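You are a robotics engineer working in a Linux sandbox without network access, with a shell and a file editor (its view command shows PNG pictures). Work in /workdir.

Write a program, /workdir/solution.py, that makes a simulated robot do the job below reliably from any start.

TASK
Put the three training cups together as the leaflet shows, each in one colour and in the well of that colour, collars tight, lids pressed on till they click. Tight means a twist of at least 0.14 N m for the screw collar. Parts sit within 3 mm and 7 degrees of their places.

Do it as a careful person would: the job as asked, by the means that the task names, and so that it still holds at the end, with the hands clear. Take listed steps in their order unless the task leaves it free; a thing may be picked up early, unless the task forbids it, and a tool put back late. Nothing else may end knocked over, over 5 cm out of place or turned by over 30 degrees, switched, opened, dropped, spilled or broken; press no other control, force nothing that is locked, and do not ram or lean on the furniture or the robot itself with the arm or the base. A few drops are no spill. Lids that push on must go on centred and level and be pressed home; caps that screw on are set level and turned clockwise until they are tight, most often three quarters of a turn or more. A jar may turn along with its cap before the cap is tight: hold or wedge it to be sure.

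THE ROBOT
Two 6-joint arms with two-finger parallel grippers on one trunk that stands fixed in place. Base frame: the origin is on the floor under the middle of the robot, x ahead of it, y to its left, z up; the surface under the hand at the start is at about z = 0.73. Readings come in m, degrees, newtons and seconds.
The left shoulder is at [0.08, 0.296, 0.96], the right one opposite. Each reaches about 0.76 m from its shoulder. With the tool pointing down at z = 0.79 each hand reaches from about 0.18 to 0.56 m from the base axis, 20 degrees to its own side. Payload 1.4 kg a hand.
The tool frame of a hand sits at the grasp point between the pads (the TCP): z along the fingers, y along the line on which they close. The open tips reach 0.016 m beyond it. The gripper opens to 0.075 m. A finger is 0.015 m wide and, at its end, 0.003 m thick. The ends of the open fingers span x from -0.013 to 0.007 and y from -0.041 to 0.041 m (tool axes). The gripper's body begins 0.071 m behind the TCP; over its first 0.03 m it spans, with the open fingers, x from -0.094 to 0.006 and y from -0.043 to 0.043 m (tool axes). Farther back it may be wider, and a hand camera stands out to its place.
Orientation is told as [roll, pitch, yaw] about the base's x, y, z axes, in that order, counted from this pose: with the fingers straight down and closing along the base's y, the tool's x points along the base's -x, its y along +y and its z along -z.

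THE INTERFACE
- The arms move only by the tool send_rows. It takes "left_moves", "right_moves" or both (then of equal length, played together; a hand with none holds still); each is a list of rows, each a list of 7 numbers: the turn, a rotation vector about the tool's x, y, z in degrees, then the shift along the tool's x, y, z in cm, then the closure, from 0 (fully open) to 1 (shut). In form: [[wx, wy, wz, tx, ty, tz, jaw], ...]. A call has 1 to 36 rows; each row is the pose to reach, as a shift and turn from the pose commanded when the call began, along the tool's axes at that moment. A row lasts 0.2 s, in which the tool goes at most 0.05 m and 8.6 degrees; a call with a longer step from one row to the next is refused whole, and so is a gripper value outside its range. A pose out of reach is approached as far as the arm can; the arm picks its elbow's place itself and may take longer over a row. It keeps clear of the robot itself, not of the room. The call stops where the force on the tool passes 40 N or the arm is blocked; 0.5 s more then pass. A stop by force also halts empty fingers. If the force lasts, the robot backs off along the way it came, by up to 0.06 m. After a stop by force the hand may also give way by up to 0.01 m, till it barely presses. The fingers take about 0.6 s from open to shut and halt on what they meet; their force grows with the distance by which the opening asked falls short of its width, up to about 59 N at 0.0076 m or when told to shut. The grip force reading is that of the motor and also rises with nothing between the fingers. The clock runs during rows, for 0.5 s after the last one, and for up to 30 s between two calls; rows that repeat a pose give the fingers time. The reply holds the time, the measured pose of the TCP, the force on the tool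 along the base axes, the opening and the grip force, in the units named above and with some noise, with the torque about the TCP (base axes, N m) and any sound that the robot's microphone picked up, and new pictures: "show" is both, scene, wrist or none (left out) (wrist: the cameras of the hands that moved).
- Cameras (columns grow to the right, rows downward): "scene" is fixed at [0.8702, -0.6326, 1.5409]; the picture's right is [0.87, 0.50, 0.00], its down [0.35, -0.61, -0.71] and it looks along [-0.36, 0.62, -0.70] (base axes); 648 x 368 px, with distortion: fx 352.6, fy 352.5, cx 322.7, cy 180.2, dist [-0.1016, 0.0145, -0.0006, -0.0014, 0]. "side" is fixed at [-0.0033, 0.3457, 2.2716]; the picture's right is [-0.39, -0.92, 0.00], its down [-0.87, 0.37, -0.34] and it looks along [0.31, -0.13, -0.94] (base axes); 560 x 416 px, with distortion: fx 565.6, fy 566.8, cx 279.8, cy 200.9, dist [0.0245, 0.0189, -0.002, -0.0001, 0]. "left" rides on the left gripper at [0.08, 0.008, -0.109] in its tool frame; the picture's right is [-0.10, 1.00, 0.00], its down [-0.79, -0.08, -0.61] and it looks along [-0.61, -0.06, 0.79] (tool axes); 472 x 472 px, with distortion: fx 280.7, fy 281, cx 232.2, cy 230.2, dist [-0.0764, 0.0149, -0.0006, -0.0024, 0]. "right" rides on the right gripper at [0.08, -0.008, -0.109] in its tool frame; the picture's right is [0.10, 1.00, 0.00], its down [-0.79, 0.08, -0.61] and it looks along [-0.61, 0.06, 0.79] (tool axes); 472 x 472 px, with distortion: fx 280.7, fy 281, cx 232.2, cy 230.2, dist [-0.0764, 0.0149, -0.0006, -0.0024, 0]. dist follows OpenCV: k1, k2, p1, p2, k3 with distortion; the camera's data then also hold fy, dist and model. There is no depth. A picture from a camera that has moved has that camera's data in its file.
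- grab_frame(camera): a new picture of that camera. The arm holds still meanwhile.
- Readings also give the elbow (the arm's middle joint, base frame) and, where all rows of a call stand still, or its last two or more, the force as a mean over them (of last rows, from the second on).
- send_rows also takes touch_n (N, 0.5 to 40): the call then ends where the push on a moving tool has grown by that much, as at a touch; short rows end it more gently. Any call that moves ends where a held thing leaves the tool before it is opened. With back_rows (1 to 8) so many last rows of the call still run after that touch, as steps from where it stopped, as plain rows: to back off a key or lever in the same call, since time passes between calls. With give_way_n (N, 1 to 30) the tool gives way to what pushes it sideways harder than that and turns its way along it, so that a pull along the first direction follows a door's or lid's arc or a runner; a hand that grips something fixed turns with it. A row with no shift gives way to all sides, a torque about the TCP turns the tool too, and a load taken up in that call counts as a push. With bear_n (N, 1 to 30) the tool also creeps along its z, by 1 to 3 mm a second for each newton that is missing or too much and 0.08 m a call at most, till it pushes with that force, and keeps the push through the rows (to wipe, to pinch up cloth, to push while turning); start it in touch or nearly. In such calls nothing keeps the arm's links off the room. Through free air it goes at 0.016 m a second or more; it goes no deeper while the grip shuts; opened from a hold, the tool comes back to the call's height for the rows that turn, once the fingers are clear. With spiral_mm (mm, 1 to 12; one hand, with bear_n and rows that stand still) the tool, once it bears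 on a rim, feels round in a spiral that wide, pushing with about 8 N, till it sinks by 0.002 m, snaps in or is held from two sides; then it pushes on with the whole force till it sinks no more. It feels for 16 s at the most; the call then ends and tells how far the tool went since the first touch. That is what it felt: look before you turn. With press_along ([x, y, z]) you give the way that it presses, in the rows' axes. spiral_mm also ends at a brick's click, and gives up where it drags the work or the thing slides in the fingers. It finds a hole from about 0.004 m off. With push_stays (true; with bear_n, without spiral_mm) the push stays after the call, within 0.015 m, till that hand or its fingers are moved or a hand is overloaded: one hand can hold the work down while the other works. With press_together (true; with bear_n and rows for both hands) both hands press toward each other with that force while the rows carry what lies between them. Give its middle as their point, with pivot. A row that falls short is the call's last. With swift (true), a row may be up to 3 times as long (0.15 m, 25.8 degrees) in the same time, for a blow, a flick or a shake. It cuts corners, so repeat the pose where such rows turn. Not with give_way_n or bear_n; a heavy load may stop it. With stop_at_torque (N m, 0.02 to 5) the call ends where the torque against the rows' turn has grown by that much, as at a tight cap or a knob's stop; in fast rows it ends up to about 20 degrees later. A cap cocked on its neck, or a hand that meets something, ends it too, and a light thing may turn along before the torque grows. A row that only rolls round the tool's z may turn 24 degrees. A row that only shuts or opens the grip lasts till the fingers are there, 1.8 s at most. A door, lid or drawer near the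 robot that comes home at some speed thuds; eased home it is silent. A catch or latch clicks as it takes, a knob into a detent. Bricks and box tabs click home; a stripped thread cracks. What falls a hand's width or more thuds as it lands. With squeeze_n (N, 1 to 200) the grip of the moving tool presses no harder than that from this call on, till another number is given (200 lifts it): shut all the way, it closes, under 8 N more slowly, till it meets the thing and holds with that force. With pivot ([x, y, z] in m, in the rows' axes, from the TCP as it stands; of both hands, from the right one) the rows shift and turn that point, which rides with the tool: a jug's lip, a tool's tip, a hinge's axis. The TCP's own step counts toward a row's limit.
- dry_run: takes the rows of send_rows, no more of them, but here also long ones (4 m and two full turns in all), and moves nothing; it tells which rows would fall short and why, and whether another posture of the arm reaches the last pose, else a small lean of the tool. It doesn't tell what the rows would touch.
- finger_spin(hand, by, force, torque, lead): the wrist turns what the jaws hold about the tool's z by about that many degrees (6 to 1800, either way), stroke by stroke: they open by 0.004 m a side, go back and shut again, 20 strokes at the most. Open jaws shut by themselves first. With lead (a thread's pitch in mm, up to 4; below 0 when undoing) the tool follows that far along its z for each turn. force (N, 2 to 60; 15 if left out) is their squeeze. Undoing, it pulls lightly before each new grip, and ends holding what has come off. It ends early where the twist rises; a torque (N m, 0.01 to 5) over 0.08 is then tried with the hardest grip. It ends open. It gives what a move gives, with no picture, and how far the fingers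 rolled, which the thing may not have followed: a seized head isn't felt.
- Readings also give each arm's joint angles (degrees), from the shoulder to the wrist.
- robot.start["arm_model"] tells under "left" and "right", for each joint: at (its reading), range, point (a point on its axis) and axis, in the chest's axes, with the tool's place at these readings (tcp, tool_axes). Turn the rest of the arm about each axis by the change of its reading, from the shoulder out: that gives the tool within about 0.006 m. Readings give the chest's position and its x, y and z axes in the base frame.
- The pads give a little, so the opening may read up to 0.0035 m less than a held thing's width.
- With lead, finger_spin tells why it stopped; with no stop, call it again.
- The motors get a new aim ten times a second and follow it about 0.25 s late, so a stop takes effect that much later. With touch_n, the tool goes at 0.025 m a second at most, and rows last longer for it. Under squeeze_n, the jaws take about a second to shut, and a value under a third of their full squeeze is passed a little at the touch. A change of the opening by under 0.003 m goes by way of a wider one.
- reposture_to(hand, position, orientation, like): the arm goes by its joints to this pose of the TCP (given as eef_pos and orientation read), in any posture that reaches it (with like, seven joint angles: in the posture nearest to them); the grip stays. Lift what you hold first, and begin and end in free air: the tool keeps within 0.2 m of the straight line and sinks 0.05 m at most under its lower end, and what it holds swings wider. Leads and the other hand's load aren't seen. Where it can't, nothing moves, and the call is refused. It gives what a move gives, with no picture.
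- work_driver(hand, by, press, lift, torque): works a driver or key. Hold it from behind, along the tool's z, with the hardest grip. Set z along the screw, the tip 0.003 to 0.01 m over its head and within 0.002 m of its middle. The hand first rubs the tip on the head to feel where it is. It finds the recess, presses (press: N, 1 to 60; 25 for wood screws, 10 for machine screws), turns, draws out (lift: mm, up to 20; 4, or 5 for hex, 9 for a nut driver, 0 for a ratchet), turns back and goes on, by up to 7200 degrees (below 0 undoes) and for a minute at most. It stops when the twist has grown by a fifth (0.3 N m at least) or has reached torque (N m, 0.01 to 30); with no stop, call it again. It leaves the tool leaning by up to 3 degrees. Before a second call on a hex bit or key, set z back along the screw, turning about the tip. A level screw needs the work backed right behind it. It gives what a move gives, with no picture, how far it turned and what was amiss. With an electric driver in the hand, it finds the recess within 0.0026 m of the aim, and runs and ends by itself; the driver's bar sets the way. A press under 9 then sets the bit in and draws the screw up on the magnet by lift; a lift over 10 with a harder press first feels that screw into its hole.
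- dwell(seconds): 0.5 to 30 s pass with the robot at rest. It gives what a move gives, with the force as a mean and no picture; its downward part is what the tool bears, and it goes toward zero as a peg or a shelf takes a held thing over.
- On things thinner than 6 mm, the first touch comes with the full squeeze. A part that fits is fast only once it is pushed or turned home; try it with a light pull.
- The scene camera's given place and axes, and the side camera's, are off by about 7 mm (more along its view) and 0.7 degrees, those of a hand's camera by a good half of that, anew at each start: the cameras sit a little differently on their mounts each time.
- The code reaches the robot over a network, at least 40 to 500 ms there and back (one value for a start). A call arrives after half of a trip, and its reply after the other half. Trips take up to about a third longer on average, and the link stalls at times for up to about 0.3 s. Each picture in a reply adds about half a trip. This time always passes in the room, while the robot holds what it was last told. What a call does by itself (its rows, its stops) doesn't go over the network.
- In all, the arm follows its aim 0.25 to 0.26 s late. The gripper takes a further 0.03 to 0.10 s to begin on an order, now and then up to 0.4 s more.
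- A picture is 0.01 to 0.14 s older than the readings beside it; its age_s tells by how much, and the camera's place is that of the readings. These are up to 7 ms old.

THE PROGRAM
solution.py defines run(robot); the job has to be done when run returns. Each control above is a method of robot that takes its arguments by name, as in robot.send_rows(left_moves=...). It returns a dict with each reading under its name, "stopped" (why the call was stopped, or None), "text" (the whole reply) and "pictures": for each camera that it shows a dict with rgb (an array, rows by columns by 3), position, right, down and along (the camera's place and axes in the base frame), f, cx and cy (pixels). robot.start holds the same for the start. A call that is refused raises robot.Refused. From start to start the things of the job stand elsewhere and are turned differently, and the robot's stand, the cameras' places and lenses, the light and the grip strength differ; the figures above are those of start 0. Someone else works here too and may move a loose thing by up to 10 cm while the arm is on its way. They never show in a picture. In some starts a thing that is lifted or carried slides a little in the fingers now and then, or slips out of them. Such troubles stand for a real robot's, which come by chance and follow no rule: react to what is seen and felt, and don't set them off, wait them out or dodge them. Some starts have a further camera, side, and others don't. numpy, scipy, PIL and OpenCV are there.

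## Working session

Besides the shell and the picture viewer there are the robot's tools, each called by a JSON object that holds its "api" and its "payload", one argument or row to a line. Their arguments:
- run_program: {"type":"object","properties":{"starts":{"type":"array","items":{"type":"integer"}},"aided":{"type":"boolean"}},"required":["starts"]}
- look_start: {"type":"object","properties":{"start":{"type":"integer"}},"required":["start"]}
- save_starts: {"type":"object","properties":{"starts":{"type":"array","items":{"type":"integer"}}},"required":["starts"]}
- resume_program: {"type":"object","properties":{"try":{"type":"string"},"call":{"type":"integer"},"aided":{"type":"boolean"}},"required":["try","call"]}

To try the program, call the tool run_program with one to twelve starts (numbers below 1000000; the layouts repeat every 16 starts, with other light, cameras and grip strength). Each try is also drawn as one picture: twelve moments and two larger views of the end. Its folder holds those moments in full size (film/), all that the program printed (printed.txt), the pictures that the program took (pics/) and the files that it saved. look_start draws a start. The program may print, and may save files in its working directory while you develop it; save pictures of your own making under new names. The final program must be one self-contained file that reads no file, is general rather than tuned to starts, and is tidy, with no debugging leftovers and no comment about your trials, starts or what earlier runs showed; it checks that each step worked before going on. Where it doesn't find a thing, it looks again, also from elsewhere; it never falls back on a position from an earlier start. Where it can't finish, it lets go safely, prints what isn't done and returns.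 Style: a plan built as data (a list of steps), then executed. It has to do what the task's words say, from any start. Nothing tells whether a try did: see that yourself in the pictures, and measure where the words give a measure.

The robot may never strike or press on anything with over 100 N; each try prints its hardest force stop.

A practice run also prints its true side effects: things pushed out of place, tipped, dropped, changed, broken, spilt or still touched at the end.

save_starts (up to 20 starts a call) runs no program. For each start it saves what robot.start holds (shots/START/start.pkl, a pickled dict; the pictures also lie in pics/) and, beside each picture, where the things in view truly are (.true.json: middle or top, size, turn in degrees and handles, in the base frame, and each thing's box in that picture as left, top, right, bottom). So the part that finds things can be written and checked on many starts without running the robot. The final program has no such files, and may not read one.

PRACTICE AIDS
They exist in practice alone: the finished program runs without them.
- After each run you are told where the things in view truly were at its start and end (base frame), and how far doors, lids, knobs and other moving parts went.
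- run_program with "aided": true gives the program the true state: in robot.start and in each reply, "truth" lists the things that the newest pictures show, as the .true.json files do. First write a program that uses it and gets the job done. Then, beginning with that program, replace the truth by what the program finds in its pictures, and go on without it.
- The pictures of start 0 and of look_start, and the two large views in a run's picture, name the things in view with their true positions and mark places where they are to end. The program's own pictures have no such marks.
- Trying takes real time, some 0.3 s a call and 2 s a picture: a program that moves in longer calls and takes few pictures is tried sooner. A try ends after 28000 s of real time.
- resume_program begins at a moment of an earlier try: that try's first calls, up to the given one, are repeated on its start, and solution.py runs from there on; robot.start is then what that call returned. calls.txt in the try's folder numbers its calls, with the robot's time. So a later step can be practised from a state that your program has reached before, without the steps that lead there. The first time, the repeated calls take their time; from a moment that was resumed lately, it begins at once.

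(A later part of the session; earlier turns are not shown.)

```bash
cd /workdir && cat src/p5_plan.py s9.py
```

```text
# ---------------------------------------------------------------- planning

FULL_OPENING = 75 * MM
MAX_STRETCH = 0.509
STANDOFF = 0.05

# Where a part may be pinched: a point on a cylinder's axis, that axis, the cylinder's width,
# how far beyond the TCP the pads meet it, the spare opening on the way in, and a cost.
Pinch = namedtuple("Pinch", "centre axis width pad spare cost")
PINCHES = {
    "cup": [Pinch((0, 0, 64), UP, 52, 4, 23, 0)],
    "ring": [Pinch((0, 0, 2), UP, 56, 6, 19, 0)]
            + [Pinch((0, side * y, z), (0, side * lean, 1), 8, 8, 16, 1.5)
               for side in (1, -1) for y, z, lean in ((50.3, -21.5, 0), (47.6, -35.5, 0.26))],
    "spout": [Pinch((0, 0, 32), UP, 15.5, 9, 26, 0)],
    "collar": [Pinch((0, 0, 13), UP, 52.5, 9, 22, 0), Pinch((0, 0, 15.5), UP, 52.5, 9, 14, 0.6)],
    "lid": [Pinch((0, 0, 16), UP, 50, 9, 25, 0), Pinch((0, 0, 21), UP, 50, 9, 16, 0.5)],
}
Grasp = namedtuple("Grasp", "pose width opening")
Grasps = namedtuple("Grasps", "poses widths openings keys costs")


def finger_points(opening, spacing, margin=0.0):
    """Points on the inner and outer faces of both fingers, in the tool's frame."""
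    rows, z = [], 16 * MM + margin
    while z > -0.055:
        back = np.interp(z, FINGER[[6, 5, 4], 2], FINGER[[6, 5, 4], 0]) - margin
        thickness = np.interp(z, FINGER[:3, 2], FINGER[:3, 1])
        step = spacing * (1 if z > -0.01 else 2.5)
        for x in np.linspace(back, 6 * MM + margin, int((6 * MM - back) / step) + 2):
            rows += [(x, sign * (opening / 2 + y), z) for sign in (1, -1) for y in (0, thickness)]
        z -= step
    return np.array(rows)


@functools.cache
def hand_points(opening):
    """Points on the fingers, the gripper's body, its camera and the wrist."""
    return np.concatenate([finger_points(opening, 6 * MM),
                           box_points((-0.094, -0.045, -0.101), (0.006, 0.045, -0.066), 0.025),
                           box_points((0.069, -0.02, -0.12), (0.091, 0.02, -0.098), 0.02),
                           along(np.array([0.01, 0, -0.11]), np.array([0.07, 0, -0.11]), 0.015),
                           *(0.035 * circle(8) + (-0.044, 0, z) for z in (-0.13, -0.17, -0.2))])


@functools.cache
def grasps(kind):
    """All pinches of a kind of part, from all sides. Those of one key differ only by the part's symmetry."""
    rows, shape = [], SHAPES[kind]
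    for number, pinch in enumerate(PINCHES[kind]):
        seat = frame(turn((-math.atan2(pinch.axis[1], pinch.axis[2]), 0, 0)), np.array(pinch.centre) * MM)
        width, opening = pinch.width * MM, (pinch.width + pinch.spare) * MM
        fingers = np.concatenate([finger_points(gap, 3 * MM, MM) for gap in (width + 4 * MM, opening)])
        for pitch in range(-175, 181, 5):
            for heading in range(0, 360, 15):
                pose = seat @ frame(hand_axes(heading * DEG, pitch * DEG)) @ shift(1.5 * MM, 0, -pinch.pad * MM)
                key, cost = (number, pitch), pinch.cost + min(((pitch - 20) / 40) ** 2, 2)
                if kind == "ring":
                    if abs(pitch) > 135 or shape.contains(*carry(pose, fingers).T).any():
                        continue
                    key = ((number + 1) % 2 + (number > 0), pitch, (heading + 180 * (number > 2)) % (360 if number else 180))
                    cost += 0 if number else (wrapped(heading - 90, 180) / 90) ** 2 * 0
                rows.append((pose, width, opening, key, cost))
    poses, widths, openings, keys, costs = zip(*rows)
    return Grasps(*map(np.array, (poses, widths, openings)), np.unique(keys, axis=0, return_inverse=True)[1],
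                  np.array(costs))


def posture_cost(side, poses):
    """How awkward the tool poses are for the arm; infinite out of its range."""
    q, stretch = joints(side, poses)
    room = np.minimum(q - JOINT_RANGE[:, 0], JOINT_RANGE[:, 1] - q)
    cost = (np.maximum(stretch - 0.47, 0) / 0.035) ** 2 + ((q[..., 4] - math.pi / 2) / 1.2) ** 2 + (q[..., 5] / 2.2) ** 2
    cost = cost + (np.maximum(1 - room.min(-1) / (20 * DEG), 0)) ** 2
    return np.where((stretch < MAX_STRETCH) & (room.min(-1) > 6 * DEG), cost, np.inf)


class Planner:
    """Collision checks and choices of grasps, places and routes for the world as it stands."""
    FAR = 0.03

    def __init__(self, world, *ignored):
        self.world = world
        clouds = [carry(part.pose, part.shape.cloud) for part in world.loose() if part not in ignored]
        clouds += [carry(pose, SHAPES["peg"].cloud) for pose in world.pegs()]
        self.tree = cKDTree(np.concatenate([np.zeros((1, 3)), *clouds]), balanced_tree=False, compact_nodes=False)
        self.boxes = [((-2, -2, 0), (2, 2, TABLE_Z)), ((-0.3, -0.45, 0), (0.15, 0.45, 0.89))]
        if world.board is not None:
            x, y = world.board[:2, 3]
            self.boxes += [((*BOARD_LOW + (x, y), 0), (*BOARD_HIGH + (x, y), BOARD_Z)),
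                           ((x + 0.285, y - 0.25, 0), (2, y + 0.7, 0.81)),
                           ((0, y + 0.475, 0), (x + 0.11, 2, 0.80))]

    def gaps(self, points):
        """Distance of each point from the furniture, and from the parts."""
        fixed = np.full(points.shape[:-1], self.FAR)
        for low, high in self.boxes:
            near = points[..., 2] < high[2] + self.FAR
            outside = np.maximum(np.maximum(low - points[near], points[near] - high), 0)
            fixed[near] = np.minimum(fixed[near], np.linalg.norm(outside, axis=-1))
        return fixed, np.minimum(self.tree.query(points, distance_upper_bound=self.FAR)[0], self.FAR)

    def clearance(self, poses, points):
        return np.minimum(*self.gaps(carry(poses, points))).min(-1)

    def hold_cost(self, side, poses, opening, rise):
        """Cost of having the hand at each pose, coming along its fingers and leaving `rise` upward."""
        backed = poses @ shift(z=-STANDOFF)
        cost = posture_cost(side, poses) + 0.2 * (posture_cost(side, backed) + posture_cost(side, shift(z=rise) @ poses))
        points = hand_points(round(opening, 3))
        tips = np.where(points[:, 2] > 0, 6 * MM, 0)
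        for stops, stride in ((poses, 11), (poses, 1), (poses @ shift(z=-STANDOFF / 2), 2), (backed, 2)):
            live = np.flatnonzero(np.isfinite(cost))
            fixed, loose = self.gaps(carry(stops[live], points[::stride]))
            room = np.minimum(fixed + tips[::stride], loose + tips[::stride] / 2).min(-1, initial=1)
            blocked = (np.minimum(fixed, loose).min(-1, initial=1) < 1.5 * MM) | (room < 5 * MM)
            cost[live] += np.where(blocked, np.inf, (stride == 1) * 4 * np.maximum(1 - room / 0.016, 0) ** 2)
        return cost

    def grasp_costs(self, side, kind, pose, rise, letting_go=False):
        """Cost of each grasp of a part at the pose."""
        options = grasps(kind)
        openings = options.widths + 10 * MM if letting_go else options.openings
        cost = options.costs / 2
        for opening in np.unique(openings):
            some = openings == opening
            cost[some] += self.hold_cost(side, pose @ options.poses[some], opening, rise)
        return cost

    def key_costs(self, kind, pose, rise, letting_go=False):
        """For each arm (rows) and grasp key (columns), the least cost."""
        keys = grasps(kind).keys
        table = np.full((len(SIDES), keys.max() + 1), np.inf)
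        for row, side in zip(table, SIDES):
            np.minimum.at(row, keys, self.grasp_costs(side, kind, pose, rise, letting_go))
        return table

    def free_spots(self, radius):
        """Level places with room for a part, the handiest first."""
        spots = []
        for x in np.arange(0.27, 0.6, 0.02):
            for y in np.arange(-0.45, 0.46, 0.03):
                ground = self.world.ground(np.array([x, y, 0]), radius + 5 * MM)
                if ground and self.world.in_work_area(np.array([x, y, 0])):
                    room = min(self.tree.query((x, y, ground + 0.015))[0] - radius, 0.06)
                    if room > 0.02:
                        spots.append((abs(x - 0.36) / 0.15 + abs(y) / 0.5 - room / 0.03, np.array([x, y, ground])))
        chosen = []
        for _, spot in sorted(spots, key=lambda entry: entry[0]):
            if len(chosen) < 4 and all(np.linalg.norm(spot - other) > 0.11 for other in chosen):
                chosen.append(spot)
        return chosen

    def rests(self, kind):
        """(pose, cost) of the ways to put a part down between two grasps."""
        lies = {"ring": [(FALLEN_RING, 12, 0)], "cup": [(0, 1, 0), (90 * DEG, 8, 1)]}.get(
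            kind, [(0, 1, 0), (20 * DEG, 6, 1.5)])
        return [(resting(kind, tilt, 2 * math.pi * i / count, spot[2], *spot[:2]), cost)
                for spot in self.free_spots(0.06 if kind in ("ring", "cup") else 0.03)
                for tilt, count, cost in lies for i in range(count)]

    def transfer(self, part, goals, rise):
        """First move of the cheapest way to one of the (pose, cost) goals: arm, grasp, place, is it a goal."""
        kind = part.kind
        start = self.key_costs(kind, part.pose, 0.02)
        places = [(pose, cost, self.key_costs(kind, pose, rise, True)) for pose, cost in goals]
        if min((start + table).min() + cost for _, cost, table in places) > 6:
            rests = [(pose, cost + 4, self.key_costs(kind, pose, 0.03)) for pose, cost in self.rests(kind)]
            for _ in range(3):
                onward = np.min([table + cost for _, cost, table in places], 0)
                places[len(goals):] = [(pose, cost + (table + onward).min(), table) for pose, cost, table in rests]
        totals = np.array([start + table + cost for _, cost, table in places])
        if not np.isfinite(totals.min()):
            raise Trouble(f"no way to take the {part} from where it lies")
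        place, arm, key = np.unravel_index(totals.argmin(), totals.shape)
        side, options = list(SIDES)[arm], grasps(kind)
        best = np.where(options.keys == key, self.grasp_costs(side, kind, part.pose, 0.02), np.inf).argmin()
        grasp = Grasp(options.poses[best], options.widths[best], options.openings[best])
        return side, grasp, places[place][0], place < len(goals), totals.min()

    def route(self, side, start, goal, points):
        """Joint waypoints from one tool pose to another: as low as will clear everything."""
        ends = [min(self.clearance(pose, points) - 2 * MM, 0.02) for pose in (start, goal)]
        best = None
        for level in [0, *np.arange(max(start[2, 3], goal[2, 3]) + 0.01, 1.08, 0.025)]:
            corners = [start, *(raised(side, pose, level) for pose in (start, goal) if level), goal]
            waypoints = [joints(side, pose)[0] for pose in corners]
            poses = np.array([chain(side, q)[0] for a, b in zip(waypoints, waypoints[1:])
                              for q in along(a, b, 2.5 * DEG)])
            need = np.min([np.minimum(end + 0.15 * np.linalg.norm(poses[:, :3, 3] - pose[:3, 3], axis=1), 0.02)
                           for end, pose in zip(ends, (start, goal))], 0)
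            spare = (self.clearance(poses, points) - need).min()
            if best is None or spare > best[0] + MM:
                best = spare, waypoints[1:]
            if spare >= 0:
                break
        return best[1]


def raised(side, pose, level):
    """The pose lifted to a level, and drawn in toward the shoulder as far as that takes."""
    pose = shift(z=max(level - pose[2, 3], 0)) @ pose
    inward = unit((shoulder(side) - pose[:3, 3]) * (1, 1, 0))
    for _ in range(30):
        if joints(side, pose)[1] < MAX_STRETCH:
            break
        pose = shift(*0.004 * inward) @ pose
    return pose


def vantage(side, point, distance, swing=0.0):
    """A tool pose that shows the point in the clear part of the hand's picture, or None."""
    bearing = math.atan2(*(point - shoulder(side))[1::-1]) + swing
    for pitch in np.arange(10, 56, 5) * DEG:
        pose = frame(hand_axes(bearing, pitch), point) @ shift(0.28 * distance - 0.08, 0, 0.109 - 0.96 * distance)
        if posture_cost(side, pose) < 1.5:
            return pose
    return None

from s1 import *
def survey(s):
    f=f'lab/w{s}.pk'
    import os
    if os.path.exists(f): return pickle.load(open(f,'rb'))
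    L=load('018_start'+s);w=World()
    R=[(i,r,h) for i,(n,k,r) in enumerate(L[:16]) for h in SIDES if h in r.get('pictures',{})]
    for h in SIDES: w.mounts[h],q=find_mount(View(L[0][2],h))
    for i,r,h in R[2:]+R[:2]: w.observe(View(r,h))
    pickle.dump(w,open(f,'wb'));return w
SEAT={'cup':0,'ring':.080,'spout':.092,'collar':.091,'lid':.1095}
def desc(side,M):
    q,d=joints(side,M);return f'{side[0]} q{np.round(q[3:]/DEG).astype(int)} d{d:.3f} lean{math.acos(-M[2,2])/DEG:.0f}'
def beta(g): return round(math.atan2(-g[2,0],-g[2,2])/DEG)
if __name__=='__main__':
  t0=time.time();print({k:len(grasps(k).keys) for k in ASSEMBLY},len(hand_points(.07)),time.time()-t0)
  for s in sys.argv[1].split(','):
    w=survey(s);print('==',s)
    for p in w.parts[1:]:
        if p.pose is None: continue
        c=(p.index-1)%3;seat=w.well(c)@shift(z=SEAT[p.kind])
        goals=[(seat@spin(a*DEG),0 if a==90 else 4) for a in range(0,180,15)] if p.kind=='ring' else [(seat,0)]
        for n in range(4):
            t0=time.time()
            try: side,g,place,done,cost=Planner(w,p).transfer(p,goals,.05)
            except Trouble as e: print('  FAIL',e,np.round(p.pose[:3,3],3),round(tilt_of(p.pose)/DEG));break
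            if cost>4 or n: print('  ',p,np.round(p.pose[:3,3],3),'t%.0f'%(tilt_of(p.pose)/DEG),desc(side,p.pose@g.pose),'b',beta(g.pose),'w%.0f'%(g.width*1000),'c%.1f'%cost,'goal' if done else np.round(place[:3,3],2),'%.1fs'%(time.time()-t0))
            p.pose=place if done or p.kind in('ring','cup') else shift(*place[:2,3],w.ground(place[:3,3]))
            if done: p.pose=seat@spin(math.pi/2);break
```

```bash
cd /workdir; cat dev/x.py dev/y.py; cat s1.py lp.py tr.py; ls runs | tail -30
```

```text
from k import *
import time,os
class Log:
    def __init__(s,robot):
        s.r=robot;s.start=robot.start;s.L=[('start',{},s.strip(robot.start))];s.last=robot.start;s.Refused=robot.Refused
    def strip(s,r): return dict(r)
    def __getattr__(s,n):
        f=getattr(s.r,n)
        def g(**k):
            r=f(**k);s.L.append((n,k,s.strip(r)))
            if 'left_eef_pos' in r: s.last=r
            return r
        return g
    def save(s): pickle.dump(s.L,open('log.pkl','wb'))
class Arm:
    def __init__(s,rb,h):
        s.rb=rb;s.h=h;s.cmd=readpose(rb.start,h);s.jaw=0
    def read(s): return readpose(s.rb.last,s.h)
    def rows(s,M,v=.03,w=6,jaw=None,hold=0):
        if jaw is not None:s.jaw=jaw
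        Dl=inv(s.cmd)@M;r=vr(Dl[:3,:3])/D;t=Dl[:3,3]
        n=max(1,math.ceil(np.linalg.norm(r)/w),math.ceil(np.linalg.norm(t)/v))
        return [[*map(float,r*min(1,i/n)),*map(float,t*100*min(1,i/n)),s.jaw] for i in range(1,n+1+hold)]
    def go(s,M,v=.03,w=6,jaw=None,hold=0,**k):
        r=s.rb.send_rows(**{s.h+'_moves':s.rows(M,v,w,jaw,hold)},**k);s.cmd=M.copy();return r
    def err(s,M=None):
        M=s.cmd if M is None else M;X=s.read()
        return np.round((X-M)[:3,3]*1000,1),np.round(vr(X[:3,:3]@M[:3,:3].T)/D,2),np.round(ik(s.h,X)[0]-ik(s.h,M)[0],2)
from x import *
from vis0 import twist,app,unit
import re
def links(h,q):
    s=SG[h];q=np.radians(q);A=[];P=[]
    R=Rz(-s*q[0]);p=np.array([.06,.3*s,.96]);A.append([0,0,-s]);P.append(p);p=p+R@[.02,0,0]
    A.append(R[:,1]);P.append(p);R=R@Ry(q[1]);p=p+R@[0,0,.264]
    A.append(R[:,1]);P.append(p);R=R@Ry(q[2]-math.pi/2);p=p+R@[.245,0,.06]
    A.append(R[:,1]);P.append(p);R=R@Ry(q[3]-math.pi/2);p=p+R@[0,0,-.074]
    A.append(s*R[:,0]);P.append(p);R=R@Rx(s*(q[4]-math.pi/2));A.append(s*R[:,2]);P.append(p)
    return np.array(A,float),np.array(P)
def model(h,X,x):
    q=ik(h,X)[0];A,P=links(h,q);dq=x[6:12].copy();com=X[:3,3]-X[:3,2]*.13
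    tq=lambda j,p:np.cross(p-P[j],[0,0,-1])@A[j]
    dq[1]+=x[12]*(tq(1,P[2])*.6+tq(1,P[3])*.5+tq(1,com)*.5)/1.6;dq[2]+=x[13]*(tq(2,P[3])*.5+tq(2,com)*.5);dq[3]+=x[14]*tq(3,com);dq[4]+=x[15]*tq(4,com)
    E=np.eye(4)
    for j in range(6):
        R=rv(A[j]*dq[j]);E=E@T(R,P[j]-R@P[j])
    return T(np.eye(3),P[0])@twist(x[16:22])@T(np.eye(3),-P[0])@E@X@twist(x[:6])
def up(M,d): return T(np.eye(3),[0,0,d])@M
def fmt(a): return '['+' '.join('%.1f'%v for v in a)+']'
class CA(Arm):
    def __init__(s,rb,h,start,f):
        super().__init__(rb,h);s.f=f;s.x=pickle.load(open(f'/workdir/arm_start{start}_{h}.pkl','rb'))
        d=pickle.load(open(f'/workdir/shots/{start}/start.pkl','rb'));p=d['pictures'][h]
        U,_,Vt=np.linalg.svd(np.c_[p['right'],p['down'],p['along']]);C=inv(readpose(d,h))@T(U@Vt,p['position'])
        s.C=C@twist(pickle.load(open('/workdir/fing.pkl','rb'))[1][start,h])@inv(C)
        s.jaw=0 if rb.start[h+'_gripper_width']>.07 else 1
    def true(s,X=None): return model(s.h,s.read() if X is None else X,s.x)@s.C
    def need(s,M):
        X=M.copy()
        for i in range(4): X=X@inv(s.true(X))@M
        return X
    def say(s,tag,r):
        h=s.h;X=s.true();ex=[l for l in r['text'].split('\n') if not re.match(r'(left_|right_|chest|time_s|(left|right) joints allow)',l)]
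        print(len(s.rb.L)-1,tag,h[0],fmt(X[:3,3]*1000),'c-r',fmt((s.cmd-s.read())[:3,3]*1000),'F',fmt(r[h+'_contact_force']),'T',r[h+'_wrist_torque'],'w%.1f g%.0f'%(r[h+'_gripper_width']*1000,r[h+'_grip_force']),r['stopped'] or '',*ex,file=s.f,flush=True)
    def to(s,M,tag='',**k):
        r=s.go(s.need(M),**k)
        if tag or r['stopped']: s.say(tag,r)
        if r['stopped'] or 'out of reach' in r['text']: s.cmd=s.read()
        return r
    def send(s,Ms,**k):
        rows=[]
        for M in Ms:
            Dl=inv(s.cmd)@M;rows.append([*map(float,vr(Dl[:3,:3])/D),*map(float,Dl[:3,3]*100),s.jaw])
        r=s.rb.send_rows(**{s.h+'_moves':rows},**k);s.cmd=s.read() if r['stopped'] else Ms[-1].copy();return r
    def dither(s,n=12,a=1,**k):
        q=ik(s.h,s.cmd)[0];B=inv(fk(s.h,q))@s.cmd
        return s.send([fk(s.h,q+a*(-1)**i*(1-i/n)*np.array([.6,1.4,-1.2,1,.9,.8]))@B for i in range(n+1)],**k)
    def settle(s,M,tag='',tol=.001,**k):
        X=s.need(M);s.go(X);r=s.dither()
        for i in range(4):
            e=X@inv(s.read())
            if np.linalg.norm((X-s.read())[:3,3])<tol: break
            Y=s.read();s.go(T(rv(.7*vr(X[:3,:3]@Y[:3,:3].T))@s.cmd[:3,:3],s.cmd[:3,3]+.7*(X-Y)[:3,3]));r=s.dither()
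        s.say(tag+' settled%d'%i+fmt((s.true()-M)[:3,3]*1000),r)
    def rel(s,d,tag='',**k):
        r=s.go(T(np.eye(3),d)@s.cmd,**k)
        if tag or r['stopped']: s.say(tag,r)
        if r['stopped']: s.cmd=s.read()
        return r
    def grip(s,j,tag='',**k):
        r=s.go(s.cmd,jaw=j,hold=1,**k);s.say(tag,r);return r
    def see(s,name,near,cam=None):
        r=s.rb.grab_frame(camera=cam or s.h);c=[t for t in r['truth'] if name in t['name']];t=min(c,key=lambda t:np.linalg.norm(np.array(t['centre'])[:2]-near[:2]))
        print('   ',[(t['name'][-5:],t['centre'],t['yaw'],t['tilt']) for t in r['truth'] if np.linalg.norm(np.array(t['centre'])[:2]-near[:2])<.04],file=s.f,flush=True);return np.array(t['centre'])
KJ=np.array([80,80,80,10,5,5.])
def jac(h,X):
    A,P=links(h,ik(h,X)[0]);return np.c_[np.cross(A,X[:3,3]-P),A]
def loaded(h,X,F,Tq=(0,0,0)):
    q=ik(h,X)[0];return fk(h,q+np.degrees(jac(h,X)@np.r_[F,Tq]/KJ))@inv(fk(h,q))@X
def wrench(h,C,X):
    return np.linalg.solve(jac(h,X),KJ*np.radians(ik(h,C)[0]-ik(h,X)[0]))
def lastcmd(h,chain):
    M=None
    for run,n in chain:
        L=pickle.load(open(f'/workdir/runs/{run}/log.pkl','rb'))
        if M is None: M=readpose(L[0][2],h)
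        for name,k,r in L[1:n+1]:
            if name=='send_rows' and h+'_moves' in k:
                w=np.array(k[h+'_moves'][-1]);M=M@T(rv(w[:3]*D),w[3:6]/100)
                if r['stopped']: M=readpose(r,h)
    return M
import sys,time,pickle,glob
from cups import *
from lp import load
from mont import mont
KIND={'training cup':'cup','handle ring':'ring','drinking spout':'spout','screw collar':'collar','cup lid':'lid','cup holder':'holder'}
MID={'cup':.049,'ring':-.0245,'spout':.019,'collar':.0125,'lid':.0175,'holder':.0135}
def mid(p): return p.pose[:3,3]+p.pose[:3,2]*MID[p.kind]
def draw(w,v,sc=1.):
    im=cv2.resize(v.rgb.astype(np.uint8)[...,::-1],None,fx=sc,fy=sc,interpolation=cv2.INTER_CUBIC)
    for p in w.parts:
        if p.pose is None: continue
        e=v.outline(p.shape,p.colour,p.pose,w.solids(p))
        if len(e.points)<5: continue
        U=v.project(carry(p.pose,e.points))
        for u in U: cv2.circle(im,tuple(np.round(((u+.5)*sc-.5)*8).astype(int)),6,(255,0,0) if p.seen else (0,0,255),-1,cv2.LINE_AA,3)
        cv2.putText(im,p.kind[:3]+(' %.2f'%p.seen.quality if p.seen else ''),tuple((U.mean(0)*sc).astype(int)),0,.45,(0,0,0),1,cv2.LINE_AA)
    return im[:int(340*sc)]
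def truths(L):
    T={}
    for n,k,r in L:
        for t in r.get('truth',[]):
            if t['name'] in KIND: T[KIND[t['name']],tuple(np.round(t['centre'],2))]=t
    return [(k[0],t) for k,t in T.items()]
def report(w,T):
    E=[];bad=[]
    for p in w.parts:
        if p.pose is None: bad.append('MISSING '+str(p));continue
        c=[t for k,t in T if k==p.kind]
        t=min(c,key=lambda t:np.linalg.norm(mid(p)-t['centre']));E.append((p,mid(p)-t['centre'],tilt_of(p.pose)/DEG-t['tilt']))
    P=np.array([mid(p) for p,_,_ in E]);Dl=np.array([e for _,e,_ in E]);ok=np.linalg.norm(Dl,axis=1)<.03
    A=np.zeros((len(P),2,3));A[:,0,0]=A[:,1,1]=1;A[:,0,2]=-P[:,1];A[:,1,2]=P[:,0]
    x=np.linalg.lstsq(A[ok].reshape(-1,3),Dl[ok,:2].ravel(),rcond=None)[0];Dl[:,:2]-=A@x
    for (p,_,t),d in zip(E,Dl):
        if np.linalg.norm(d)>.003 or abs(t)>5: bad.append(f'{p} {np.round(d*1000,1)} t{t:.0f} n{p.sightings}')
    return 'rms',np.round(np.sqrt((Dl[ok]**2).mean(0))*1000,1),bad
if __name__=='__main__':
  for s in sys.argv[1].split(','):
    L=load('018_start'+s);T=truths(L[:16]);w=World();t0=time.time();ims=[]
    R=[(i,r,h) for i,(n,k,r) in enumerate(L[:16]) for h in SIDES if h in r.get('pictures',{})]
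    for h in SIDES: w.mounts[h],q=find_mount(View(L[0][2],h))
    for i,r,h in R[2:]+R[:2]:
        v=View(r,h);w.observe(v)
        if len(sys.argv)>2: ims.append(draw(w,v))
    print(s,'%.1fs'%(time.time()-t0),*report(w,T))
    if ims: mont(ims[:12],'v/a.png',4,.9)
import sys,pickle,glob,numpy as np,cv2
from mont import mont
def load(run):
    d=glob.glob(f'runs/{run}*')[0] if '/' not in run else run
    return pickle.load(open(d+'/log.pkl','rb'))
def pics(L,cam=None):
    return [(i,c,p) for i,(n,k,r) in enumerate(L) for c,p in r.get('pictures',{}).items() if cam is None or c in cam]
if __name__=='__main__':
    # lp.py run cams calls cols scale [crop x0,y0,x1,y1]
    L=load(sys.argv[1]);P=pics(L,sys.argv[2].split(','))
    a=sys.argv[3]
    if '-' in a: lo,hi=map(int,a.split('-'));P=[p for p in P if lo<=p[0]<=hi]
    elif a!='all': P=[p for p in P if p[0] in map(int,a.split(','))]
    b=list(map(int,sys.argv[6].split(','))) if len(sys.argv)>6 else [0,0,999,999]
    import os
    if os.path.exists('v/a.png'): os.remove('v/a.png')
    mont([np.ascontiguousarray(p['rgb'][b[1]:b[3],b[0]:b[2],::-1]) for _,_,p in P],'v/a.png',int(sys.argv[4]),float(sys.argv[5]),labels=[f'{i}{c[0:2]}' for i,c,_ in P])
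import json,glob,pickle
def truth(s):
    T={}
    for f in glob.glob(f'shots/{s}/pics/*.true.json'):
        for t in json.load(open(f))['things']:
            T[(t['name'],tuple(t['centre']))]=t
    return sorted(T.values(),key=lambda t:t['name'])
if __name__=='__main__':
  for s in range(16):
    d=pickle.load(open(f'shots/{s}/start.pkl','rb'))
    print('==',s,d['left_eef_pos'],d['right_eef_pos'],d['chest position'],d['chest axes'][0],[c for c in ('scene','side') if c in d or c in d.get('pictures',{})], d['pictures']['scene']['position'])
    l={}
    for t in truth(s):
        l.setdefault(t['name'],[]).append('(%.3f %.3f %.3f y%d t%d)'%(*t['centre'],t['yaw'],t['tilt']))
    for k,v in l.items(): print('  ',k[:14].ljust(14),*v)
002_start3
003_start0
004_start0
004_start10
004_start13
004_start3
005_start0
006_start0
007_start0
008_start0
009_start0
010_start0
011_start12
011_start9
012_start0
013_start0
014_start0
015_start0
016_start0
017_start0
018_start17
018_start20
018_start21
018_start23
018_start24
018_start25
018_start26
018_start28
018_start29
018_start30
```

View /workdir/start0/pics/000_scene.png

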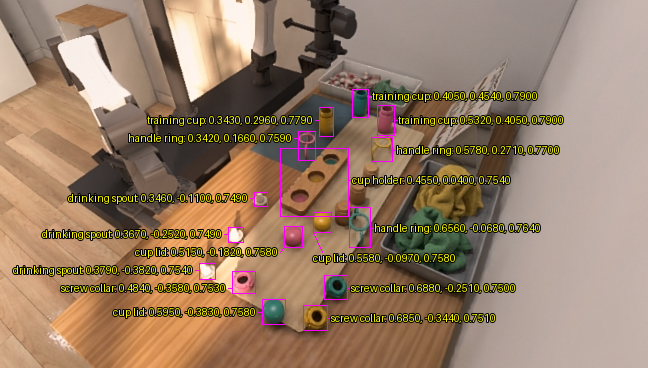

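```bash
cd /workdir && python3 tr.py | cut -c1-200 | grep -v "^==" | awk '{print}' | head -130
```

```text
   cup holder     (0.455 0.040 0.754 y-90 t0)
   cup lid        (0.595 -0.383 0.758 y44 t0) (0.558 -0.097 0.758 y89 t0) (0.515 -0.182 0.758 y-132 t0)
   drinking spout (0.367 -0.252 0.749 y122 t0) (0.346 -0.110 0.749 y-109 t0) (0.379 -0.382 0.754 y-5 t25)
   handle ring    (0.656 -0.068 0.764 y-144 t7) (0.578 0.271 0.770 y-17 t0) (0.342 0.166 0.759 y-153 t0)
   screw collar   (0.688 -0.251 0.750 y-44 t18) (0.685 -0.344 0.751 y-126 t20) (0.484 -0.358 0.753 y65 t0)
   training cup   (0.405 0.454 0.790 y-77 t0) (0.343 0.296 0.779 y71 t0) (0.532 0.405 0.790 y134 t0)
   cup holder     (0.455 -0.010 0.754 y-90 t0)
   cup lid        (0.630 -0.226 0.758 y-67 t0) (0.425 -0.461 0.753 y-90 t15) (0.350 -0.297 0.747 y108 t0)
   drinking spout (0.343 -0.125 0.749 y169 t0) (0.656 -0.147 0.760 y121 t0) (0.480 -0.203 0.760 y-140 t0)
   handle ring    (0.590 0.176 0.770 y-114 t0) (0.600 0.080 0.771 y-90 t0) (0.651 -0.036 0.770 y-19 t0)
   screw collar   (0.515 -0.430 0.753 y9 t0) (0.612 -0.470 0.742 y-19 t0) (0.432 -0.310 0.753 y-117 t0)
   training cup   (0.493 0.282 0.790 y-143 t0) (0.318 0.346 0.756 y-90 t90) (0.593 0.275 0.790 y-137 t0)
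   cup holder     (0.455 0.040 0.754 y-90 t0)
   cup lid        (0.696 -0.359 0.753 y-53 t15) (0.350 -0.271 0.747 y-20 t0) (0.552 -0.263 0.758 y93 t0)
   drinking spout (0.474 -0.263 0.760 y121 t0) (0.464 -0.423 0.749 y-101 t0) (0.664 -0.276 0.760 y-131 t0)
   handle ring    (0.683 -0.169 0.764 y74 t7) (0.591 0.216 0.770 y104 t0) (0.600 0.040 0.771 y-90 t0)
   screw collar   (0.357 -0.082 0.742 y150 t0) (0.382 -0.380 0.749 y-135 t15) (0.556 -0.424 0.742 y96 t0)
   training cup   (0.541 0.331 0.790 y-64 t0) (0.360 0.141 0.779 y-175 t0) (0.446 0.459 0.790 y115 t0)
   cup holder     (0.455 -0.010 0.754 y-90 t0)
   cup lid        (0.637 -0.400 0.758 y-147 t0) (0.523 -0.476 0.747 y43 t0) (0.631 -0.305 0.758 y-142 t0)
   drinking spout (0.371 -0.313 0.749 y56 t0) (0.375 -0.105 0.751 y-171 t8) (0.344 -0.227 0.749 y-63 t0)
   handle ring    (0.600 -0.100 0.771 y-90 t0) (0.612 0.164 0.770 y-105 t0) (0.600 -0.010 0.771 y-90 t0)
   screw collar   (0.520 -0.206 0.753 y57 t0) (0.551 -0.382 0.753 y91 t0) (0.695 -0.195 0.749 y-173 t15)
   training cup   (0.319 0.412 0.756 y-86 t90) (0.336 0.209 0.756 y97 t90) (0.580 0.329 0.790 y133 t0)
   cup holder     (0.455 0.040 0.754 y-90 t0)
   cup lid        (0.365 -0.213 0.747 y38 t0) (0.474 -0.339 0.758 y-55 t0) (0.653 -0.141 0.758 y41 t0)
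   drinking spout (0.588 -0.404 0.755 y-9 t30) (0.591 -0.289 0.760 y77 t0) (0.660 -0.364 0.760 y160 t0)
   handle ring    (0.600 -0.050 0.771 y-90 t0) (0.590 0.193 0.770 y-70 t0) (0.677 0.068 0.748 y-108 t70)
   screw collar   (0.503 -0.425 0.742 y33 t0) (0.530 -0.184 0.753 y-88 t0) (0.348 -0.034 0.742 y150 t0)
   training cup   (0.598 0.347 0.790 y-174 t0) (0.509 0.408 0.790 y-79 t0) (0.340 0.232 0.779 y58 t0)
   cup holder     (0.455 -0.060 0.754 y-90 t0)
   cup lid        (0.416 -0.506 0.754 y6 t17) (0.684 -0.264 0.756 y-123 t24) (0.608 -0.521 0.747 y177 t0)
   drinking spout (0.352 -0.027 0.749 y-104 t0) (0.343 -0.429 0.749 y-4 t0) (0.616 -0.341 0.760 y-52 t0)
   handle ring    (0.484 -0.343 0.770 y121 t0) (0.600 0.030 0.771 y-90 t0) (0.600 -0.060 0.771 y-90 t0)
   screw collar   (0.352 -0.325 0.742 y-99 t0) (0.335 -0.156 0.742 y-170 t0) (0.520 -0.524 0.742 y66 t0)
   training cup   (0.329 0.191 0.756 y91 t90) (0.594 0.114 0.790 y150 t0) (0.519 0.265 0.790 y-90 t0)
   cup holder     (0.455 -0.060 0.754 y-90 t0)
   cup lid        (0.661 -0.261 0.758 y115 t0) (0.605 -0.344 0.758 y-88 t0) (0.509 -0.515 0.747 y150 t0)
   drinking spout (0.362 -0.028 0.749 y1 t0) (0.695 -0.151 0.751 y-147 t8) (0.594 -0.509 0.754 y-76 t23)
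   handle ring    (0.363 -0.242 0.759 y6 t0) (0.653 0.091 0.764 y-39 t7) (0.600 -0.060 0.771 y-90 t0)
   screw collar   (0.356 -0.431 0.742 y110 t0) (0.687 -0.393 0.750 y134 t18) (0.546 -0.248 0.753 y-177 t0)
   training cup   (0.347 0.139 0.779 y-91 t0) (0.549 0.290 0.790 y-3 t0) (0.526 0.196 0.790 y-127 t0)
   cup holder     (0.455 0.040 0.754 y-90 t0)
   cup lid        (0.607 -0.235 0.758 y-11 t0) (0.696 -0.191 0.753 y96 t15) (0.696 -0.293 0.753 y161 t15)
   drinking spout (0.346 -0.299 0.749 y-167 t0) (0.358 -0.224 0.749 y-168 t0) (0.527 -0.153 0.760 y-154 t0)
   handle ring    (0.639 -0.108 0.764 y-90 t7) (0.436 0.287 0.752 y64 t59) (0.649 0.071 0.770 y-168 t0)
   screw collar   (0.355 -0.075 0.742 y-104 t0) (0.502 -0.232 0.753 y-74 t0) (0.456 -0.425 0.742 y141 t0)
   training cup   (0.604 0.308 0.790 y-16 t0) (0.545 0.226 0.790 y86 t0) (0.495 0.465 0.790 y74 t0)
   cup holder     (0.455 0.040 0.754 y-90 t0)
   cup lid        (0.588 -0.409 0.754 y84 t16) (0.489 -0.155 0.758 y169 t0) (0.576 -0.192 0.758 y-65 t0)
   drinking spout (0.361 0.040 0.749 y-98 t0) (0.573 -0.330 0.760 y49 t0) (0.377 -0.325 0.754 y-100 t24)
   handle ring    (0.600 -0.050 0.771 y-90 t0) (0.656 0.230 0.770 y3 t0) (0.600 0.040 0.771 y-90 t0)
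   screw collar   (0.427 -0.412 0.748 y106 t14) (0.699 -0.271 0.748 y93 t13) (0.669 -0.155 0.753 y126 t0)
   training cup   (0.328 0.413 0.756 y-99 t90) (0.509 0.240 0.790 y-102 t0) (0.556 0.365 0.790 y-136 t0)
   cup holder     (0.455 0.140 0.754 y-90 t0)
   cup lid        (0.535 -0.159 0.758 y99 t0) (0.653 -0.106 0.758 y114 t0) (0.348 -0.169 0.747 y-170 t0)
   drinking spout (0.434 -0.151 0.760 y-69 t0) (0.365 -0.034 0.749 y71 t0) (0.644 -0.246 0.760 y-149 t0)
   handle ring    (0.658 0.042 0.764 y139 t7) (0.645 0.298 0.752 y152 t59) (0.341 0.230 0.759 y171 t0)
   screw collar   (0.521 -0.316 0.748 y145 t13) (0.400 -0.266 0.753 y-116 t0) (0.515 -0.075 0.753 y180 t0)
   training cup   (0.539 0.527 0.790 y-161 t0) (0.366 0.412 0.779 y32 t0) (0.537 0.340 0.790 y-70 t0)
   cup holder     (0.505 0.140 0.754 y-90 t0)
   cup lid        (0.528 -0.316 0.747 y68 t0) (0.410 -0.211 0.747 y-58 t0) (0.668 -0.224 0.758 y-81 t0)
   drinking spout (0.409 -0.004 0.749 y-19 t0) (0.605 -0.103 0.760 y-162 t0) (0.400 -0.098 0.749 y-77 t0)
   handle ring    (0.656 -0.020 0.756 y80 t65) (0.610 0.453 0.770 y123 t0) (0.592 0.155 0.756 y-162 t65)
   screw collar   (0.561 -0.216 0.753 y126 t0) (0.610 -0.311 0.749 y-148 t15) (0.507 -0.067 0.753 y143 t0)
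   training cup   (0.681 0.273 0.790 y173 t0) (0.387 0.182 0.779 y-55 t0) (0.403 0.322 0.779 y67 t0)
   cup holder     (0.455 0.090 0.754 y-90 t0)
   cup lid        (0.685 -0.241 0.756 y-92 t23) (0.376 -0.190 0.754 y-127 t16) (0.519 -0.185 0.758 y-29 t0)
   drinking spout (0.519 -0.360 0.751 y170 t8) (0.620 -0.367 0.749 y62 t0) (0.350 -0.300 0.749 y63 t0)
   handle ring    (0.600 0.000 0.771 y-90 t0) (0.600 0.180 0.771 y-90 t0) (0.600 0.090 0.771 y-90 t0)
   screw collar   (0.499 -0.273 0.753 y-79 t0) (0.687 -0.128 0.750 y72 t18) (0.353 -0.094 0.742 y128 t0)
   training cup   (0.570 0.272 0.790 y5 t0) (0.531 0.470 0.790 y-127 t0) (0.487 0.308 0.790 y-33 t0)
   cup holder     (0.455 0.040 0.754 y-90 t0)
   cup lid        (0.548 -0.261 0.758 y86 t0) (0.372 0.051 0.753 y93 t15) (0.420 -0.426 0.747 y-16 t0)
   drinking spout (0.693 -0.010 0.754 y151 t23) (0.692 -0.335 0.754 y132 t25) (0.338 -0.161 0.749 y-60 t0)
   handle ring    (0.645 -0.138 0.770 y-18 t0) (0.600 0.300 0.770 y-84 t0) (0.676 0.140 0.764 y-17 t7)
   screw collar   (0.553 -0.425 0.742 y109 t0) (0.532 -0.174 0.753 y167 t0) (0.429 -0.204 0.753 y24 t0)
   training cup   (0.580 0.212 0.790 y69 t0) (0.337 0.345 0.779 y-93 t0) (0.509 0.411 0.790 y179 t0)
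   cup holder     (0.455 0.040 0.754 y-90 t0)
   cup lid        (0.608 -0.411 0.753 y32 t15) (0.698 -0.132 0.753 y-107 t14) (0.492 -0.347 0.758 y-174 t0)
   drinking spout (0.560 -0.329 0.760 y-151 t0) (0.445 -0.207 0.760 y176 t0) (0.340 -0.158 0.749 y-8 t0)
   handle ring    (0.599 -0.143 0.770 y-14 t0) (0.604 0.288 0.770 y-100 t0) (0.574 0.068 0.756 y-71 t65)
   screw collar   (0.515 -0.253 0.753 y180 t0) (0.362 -0.335 0.742 y82 t0) (0.681 -0.308 0.752 y-82 t24)
   training cup   (0.475 0.284 0.790 y135 t0) (0.351 0.389 0.779 y-2 t0) (0.498 0.436 0.790 y-29 t0)
   cup holder     (0.505 0.090 0.754 y-90 t0)
   cup lid        (0.434 -0.363 0.747 y53 t0) (0.403 0.040 0.747 y82 t0) (0.614 -0.351 0.755 y-85 t22)
   drinking spout (0.509 -0.325 0.760 y-2 t0) (0.452 -0.196 0.760 y-99 t0) (0.724 -0.304 0.760 y138 t0)
   handle ring    (0.701 -0.019 0.764 y-39 t10) (0.642 0.391 0.770 y98 t0) (0.723 0.222 0.764 y18 t7)
   screw collar   (0.732 -0.124 0.751 y-158 t22) (0.415 -0.270 0.742 y122 t0) (0.633 -0.140 0.753 y-120 t0)
   training cup   (0.492 0.347 0.790 y-69 t0) (0.406 0.264 0.779 y-27 t0) (0.376 0.425 0.756 y93 t90)
   cup holder     (0.505 0.090 0.754 y-90 t0)
   cup lid        (0.455 -0.359 0.753 y-26 t15) (0.546 -0.379 0.747 y118 t0) (0.709 -0.193 0.758 y-35 t0)
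   drinking spout (0.399 -0.089 0.749 y96 t0) (0.513 -0.174 0.760 y-6 t0) (0.453 -0.154 0.760 y4 t0)
   handle ring    (0.645 -0.075 0.770 y72 t0) (0.618 0.371 0.770 y-154 t0) (0.650 0.090 0.771 y-90 t0)
   screw collar   (0.393 0.031 0.742 y125 t0) (0.585 -0.239 0.753 y150 t0) (0.734 -0.287 0.751 y-142 t21)
   training cup   (0.407 0.455 0.779 y17 t0) (0.404 0.127 0.779 y146 t0) (0.509 0.408 0.790 y-125 t0)
```

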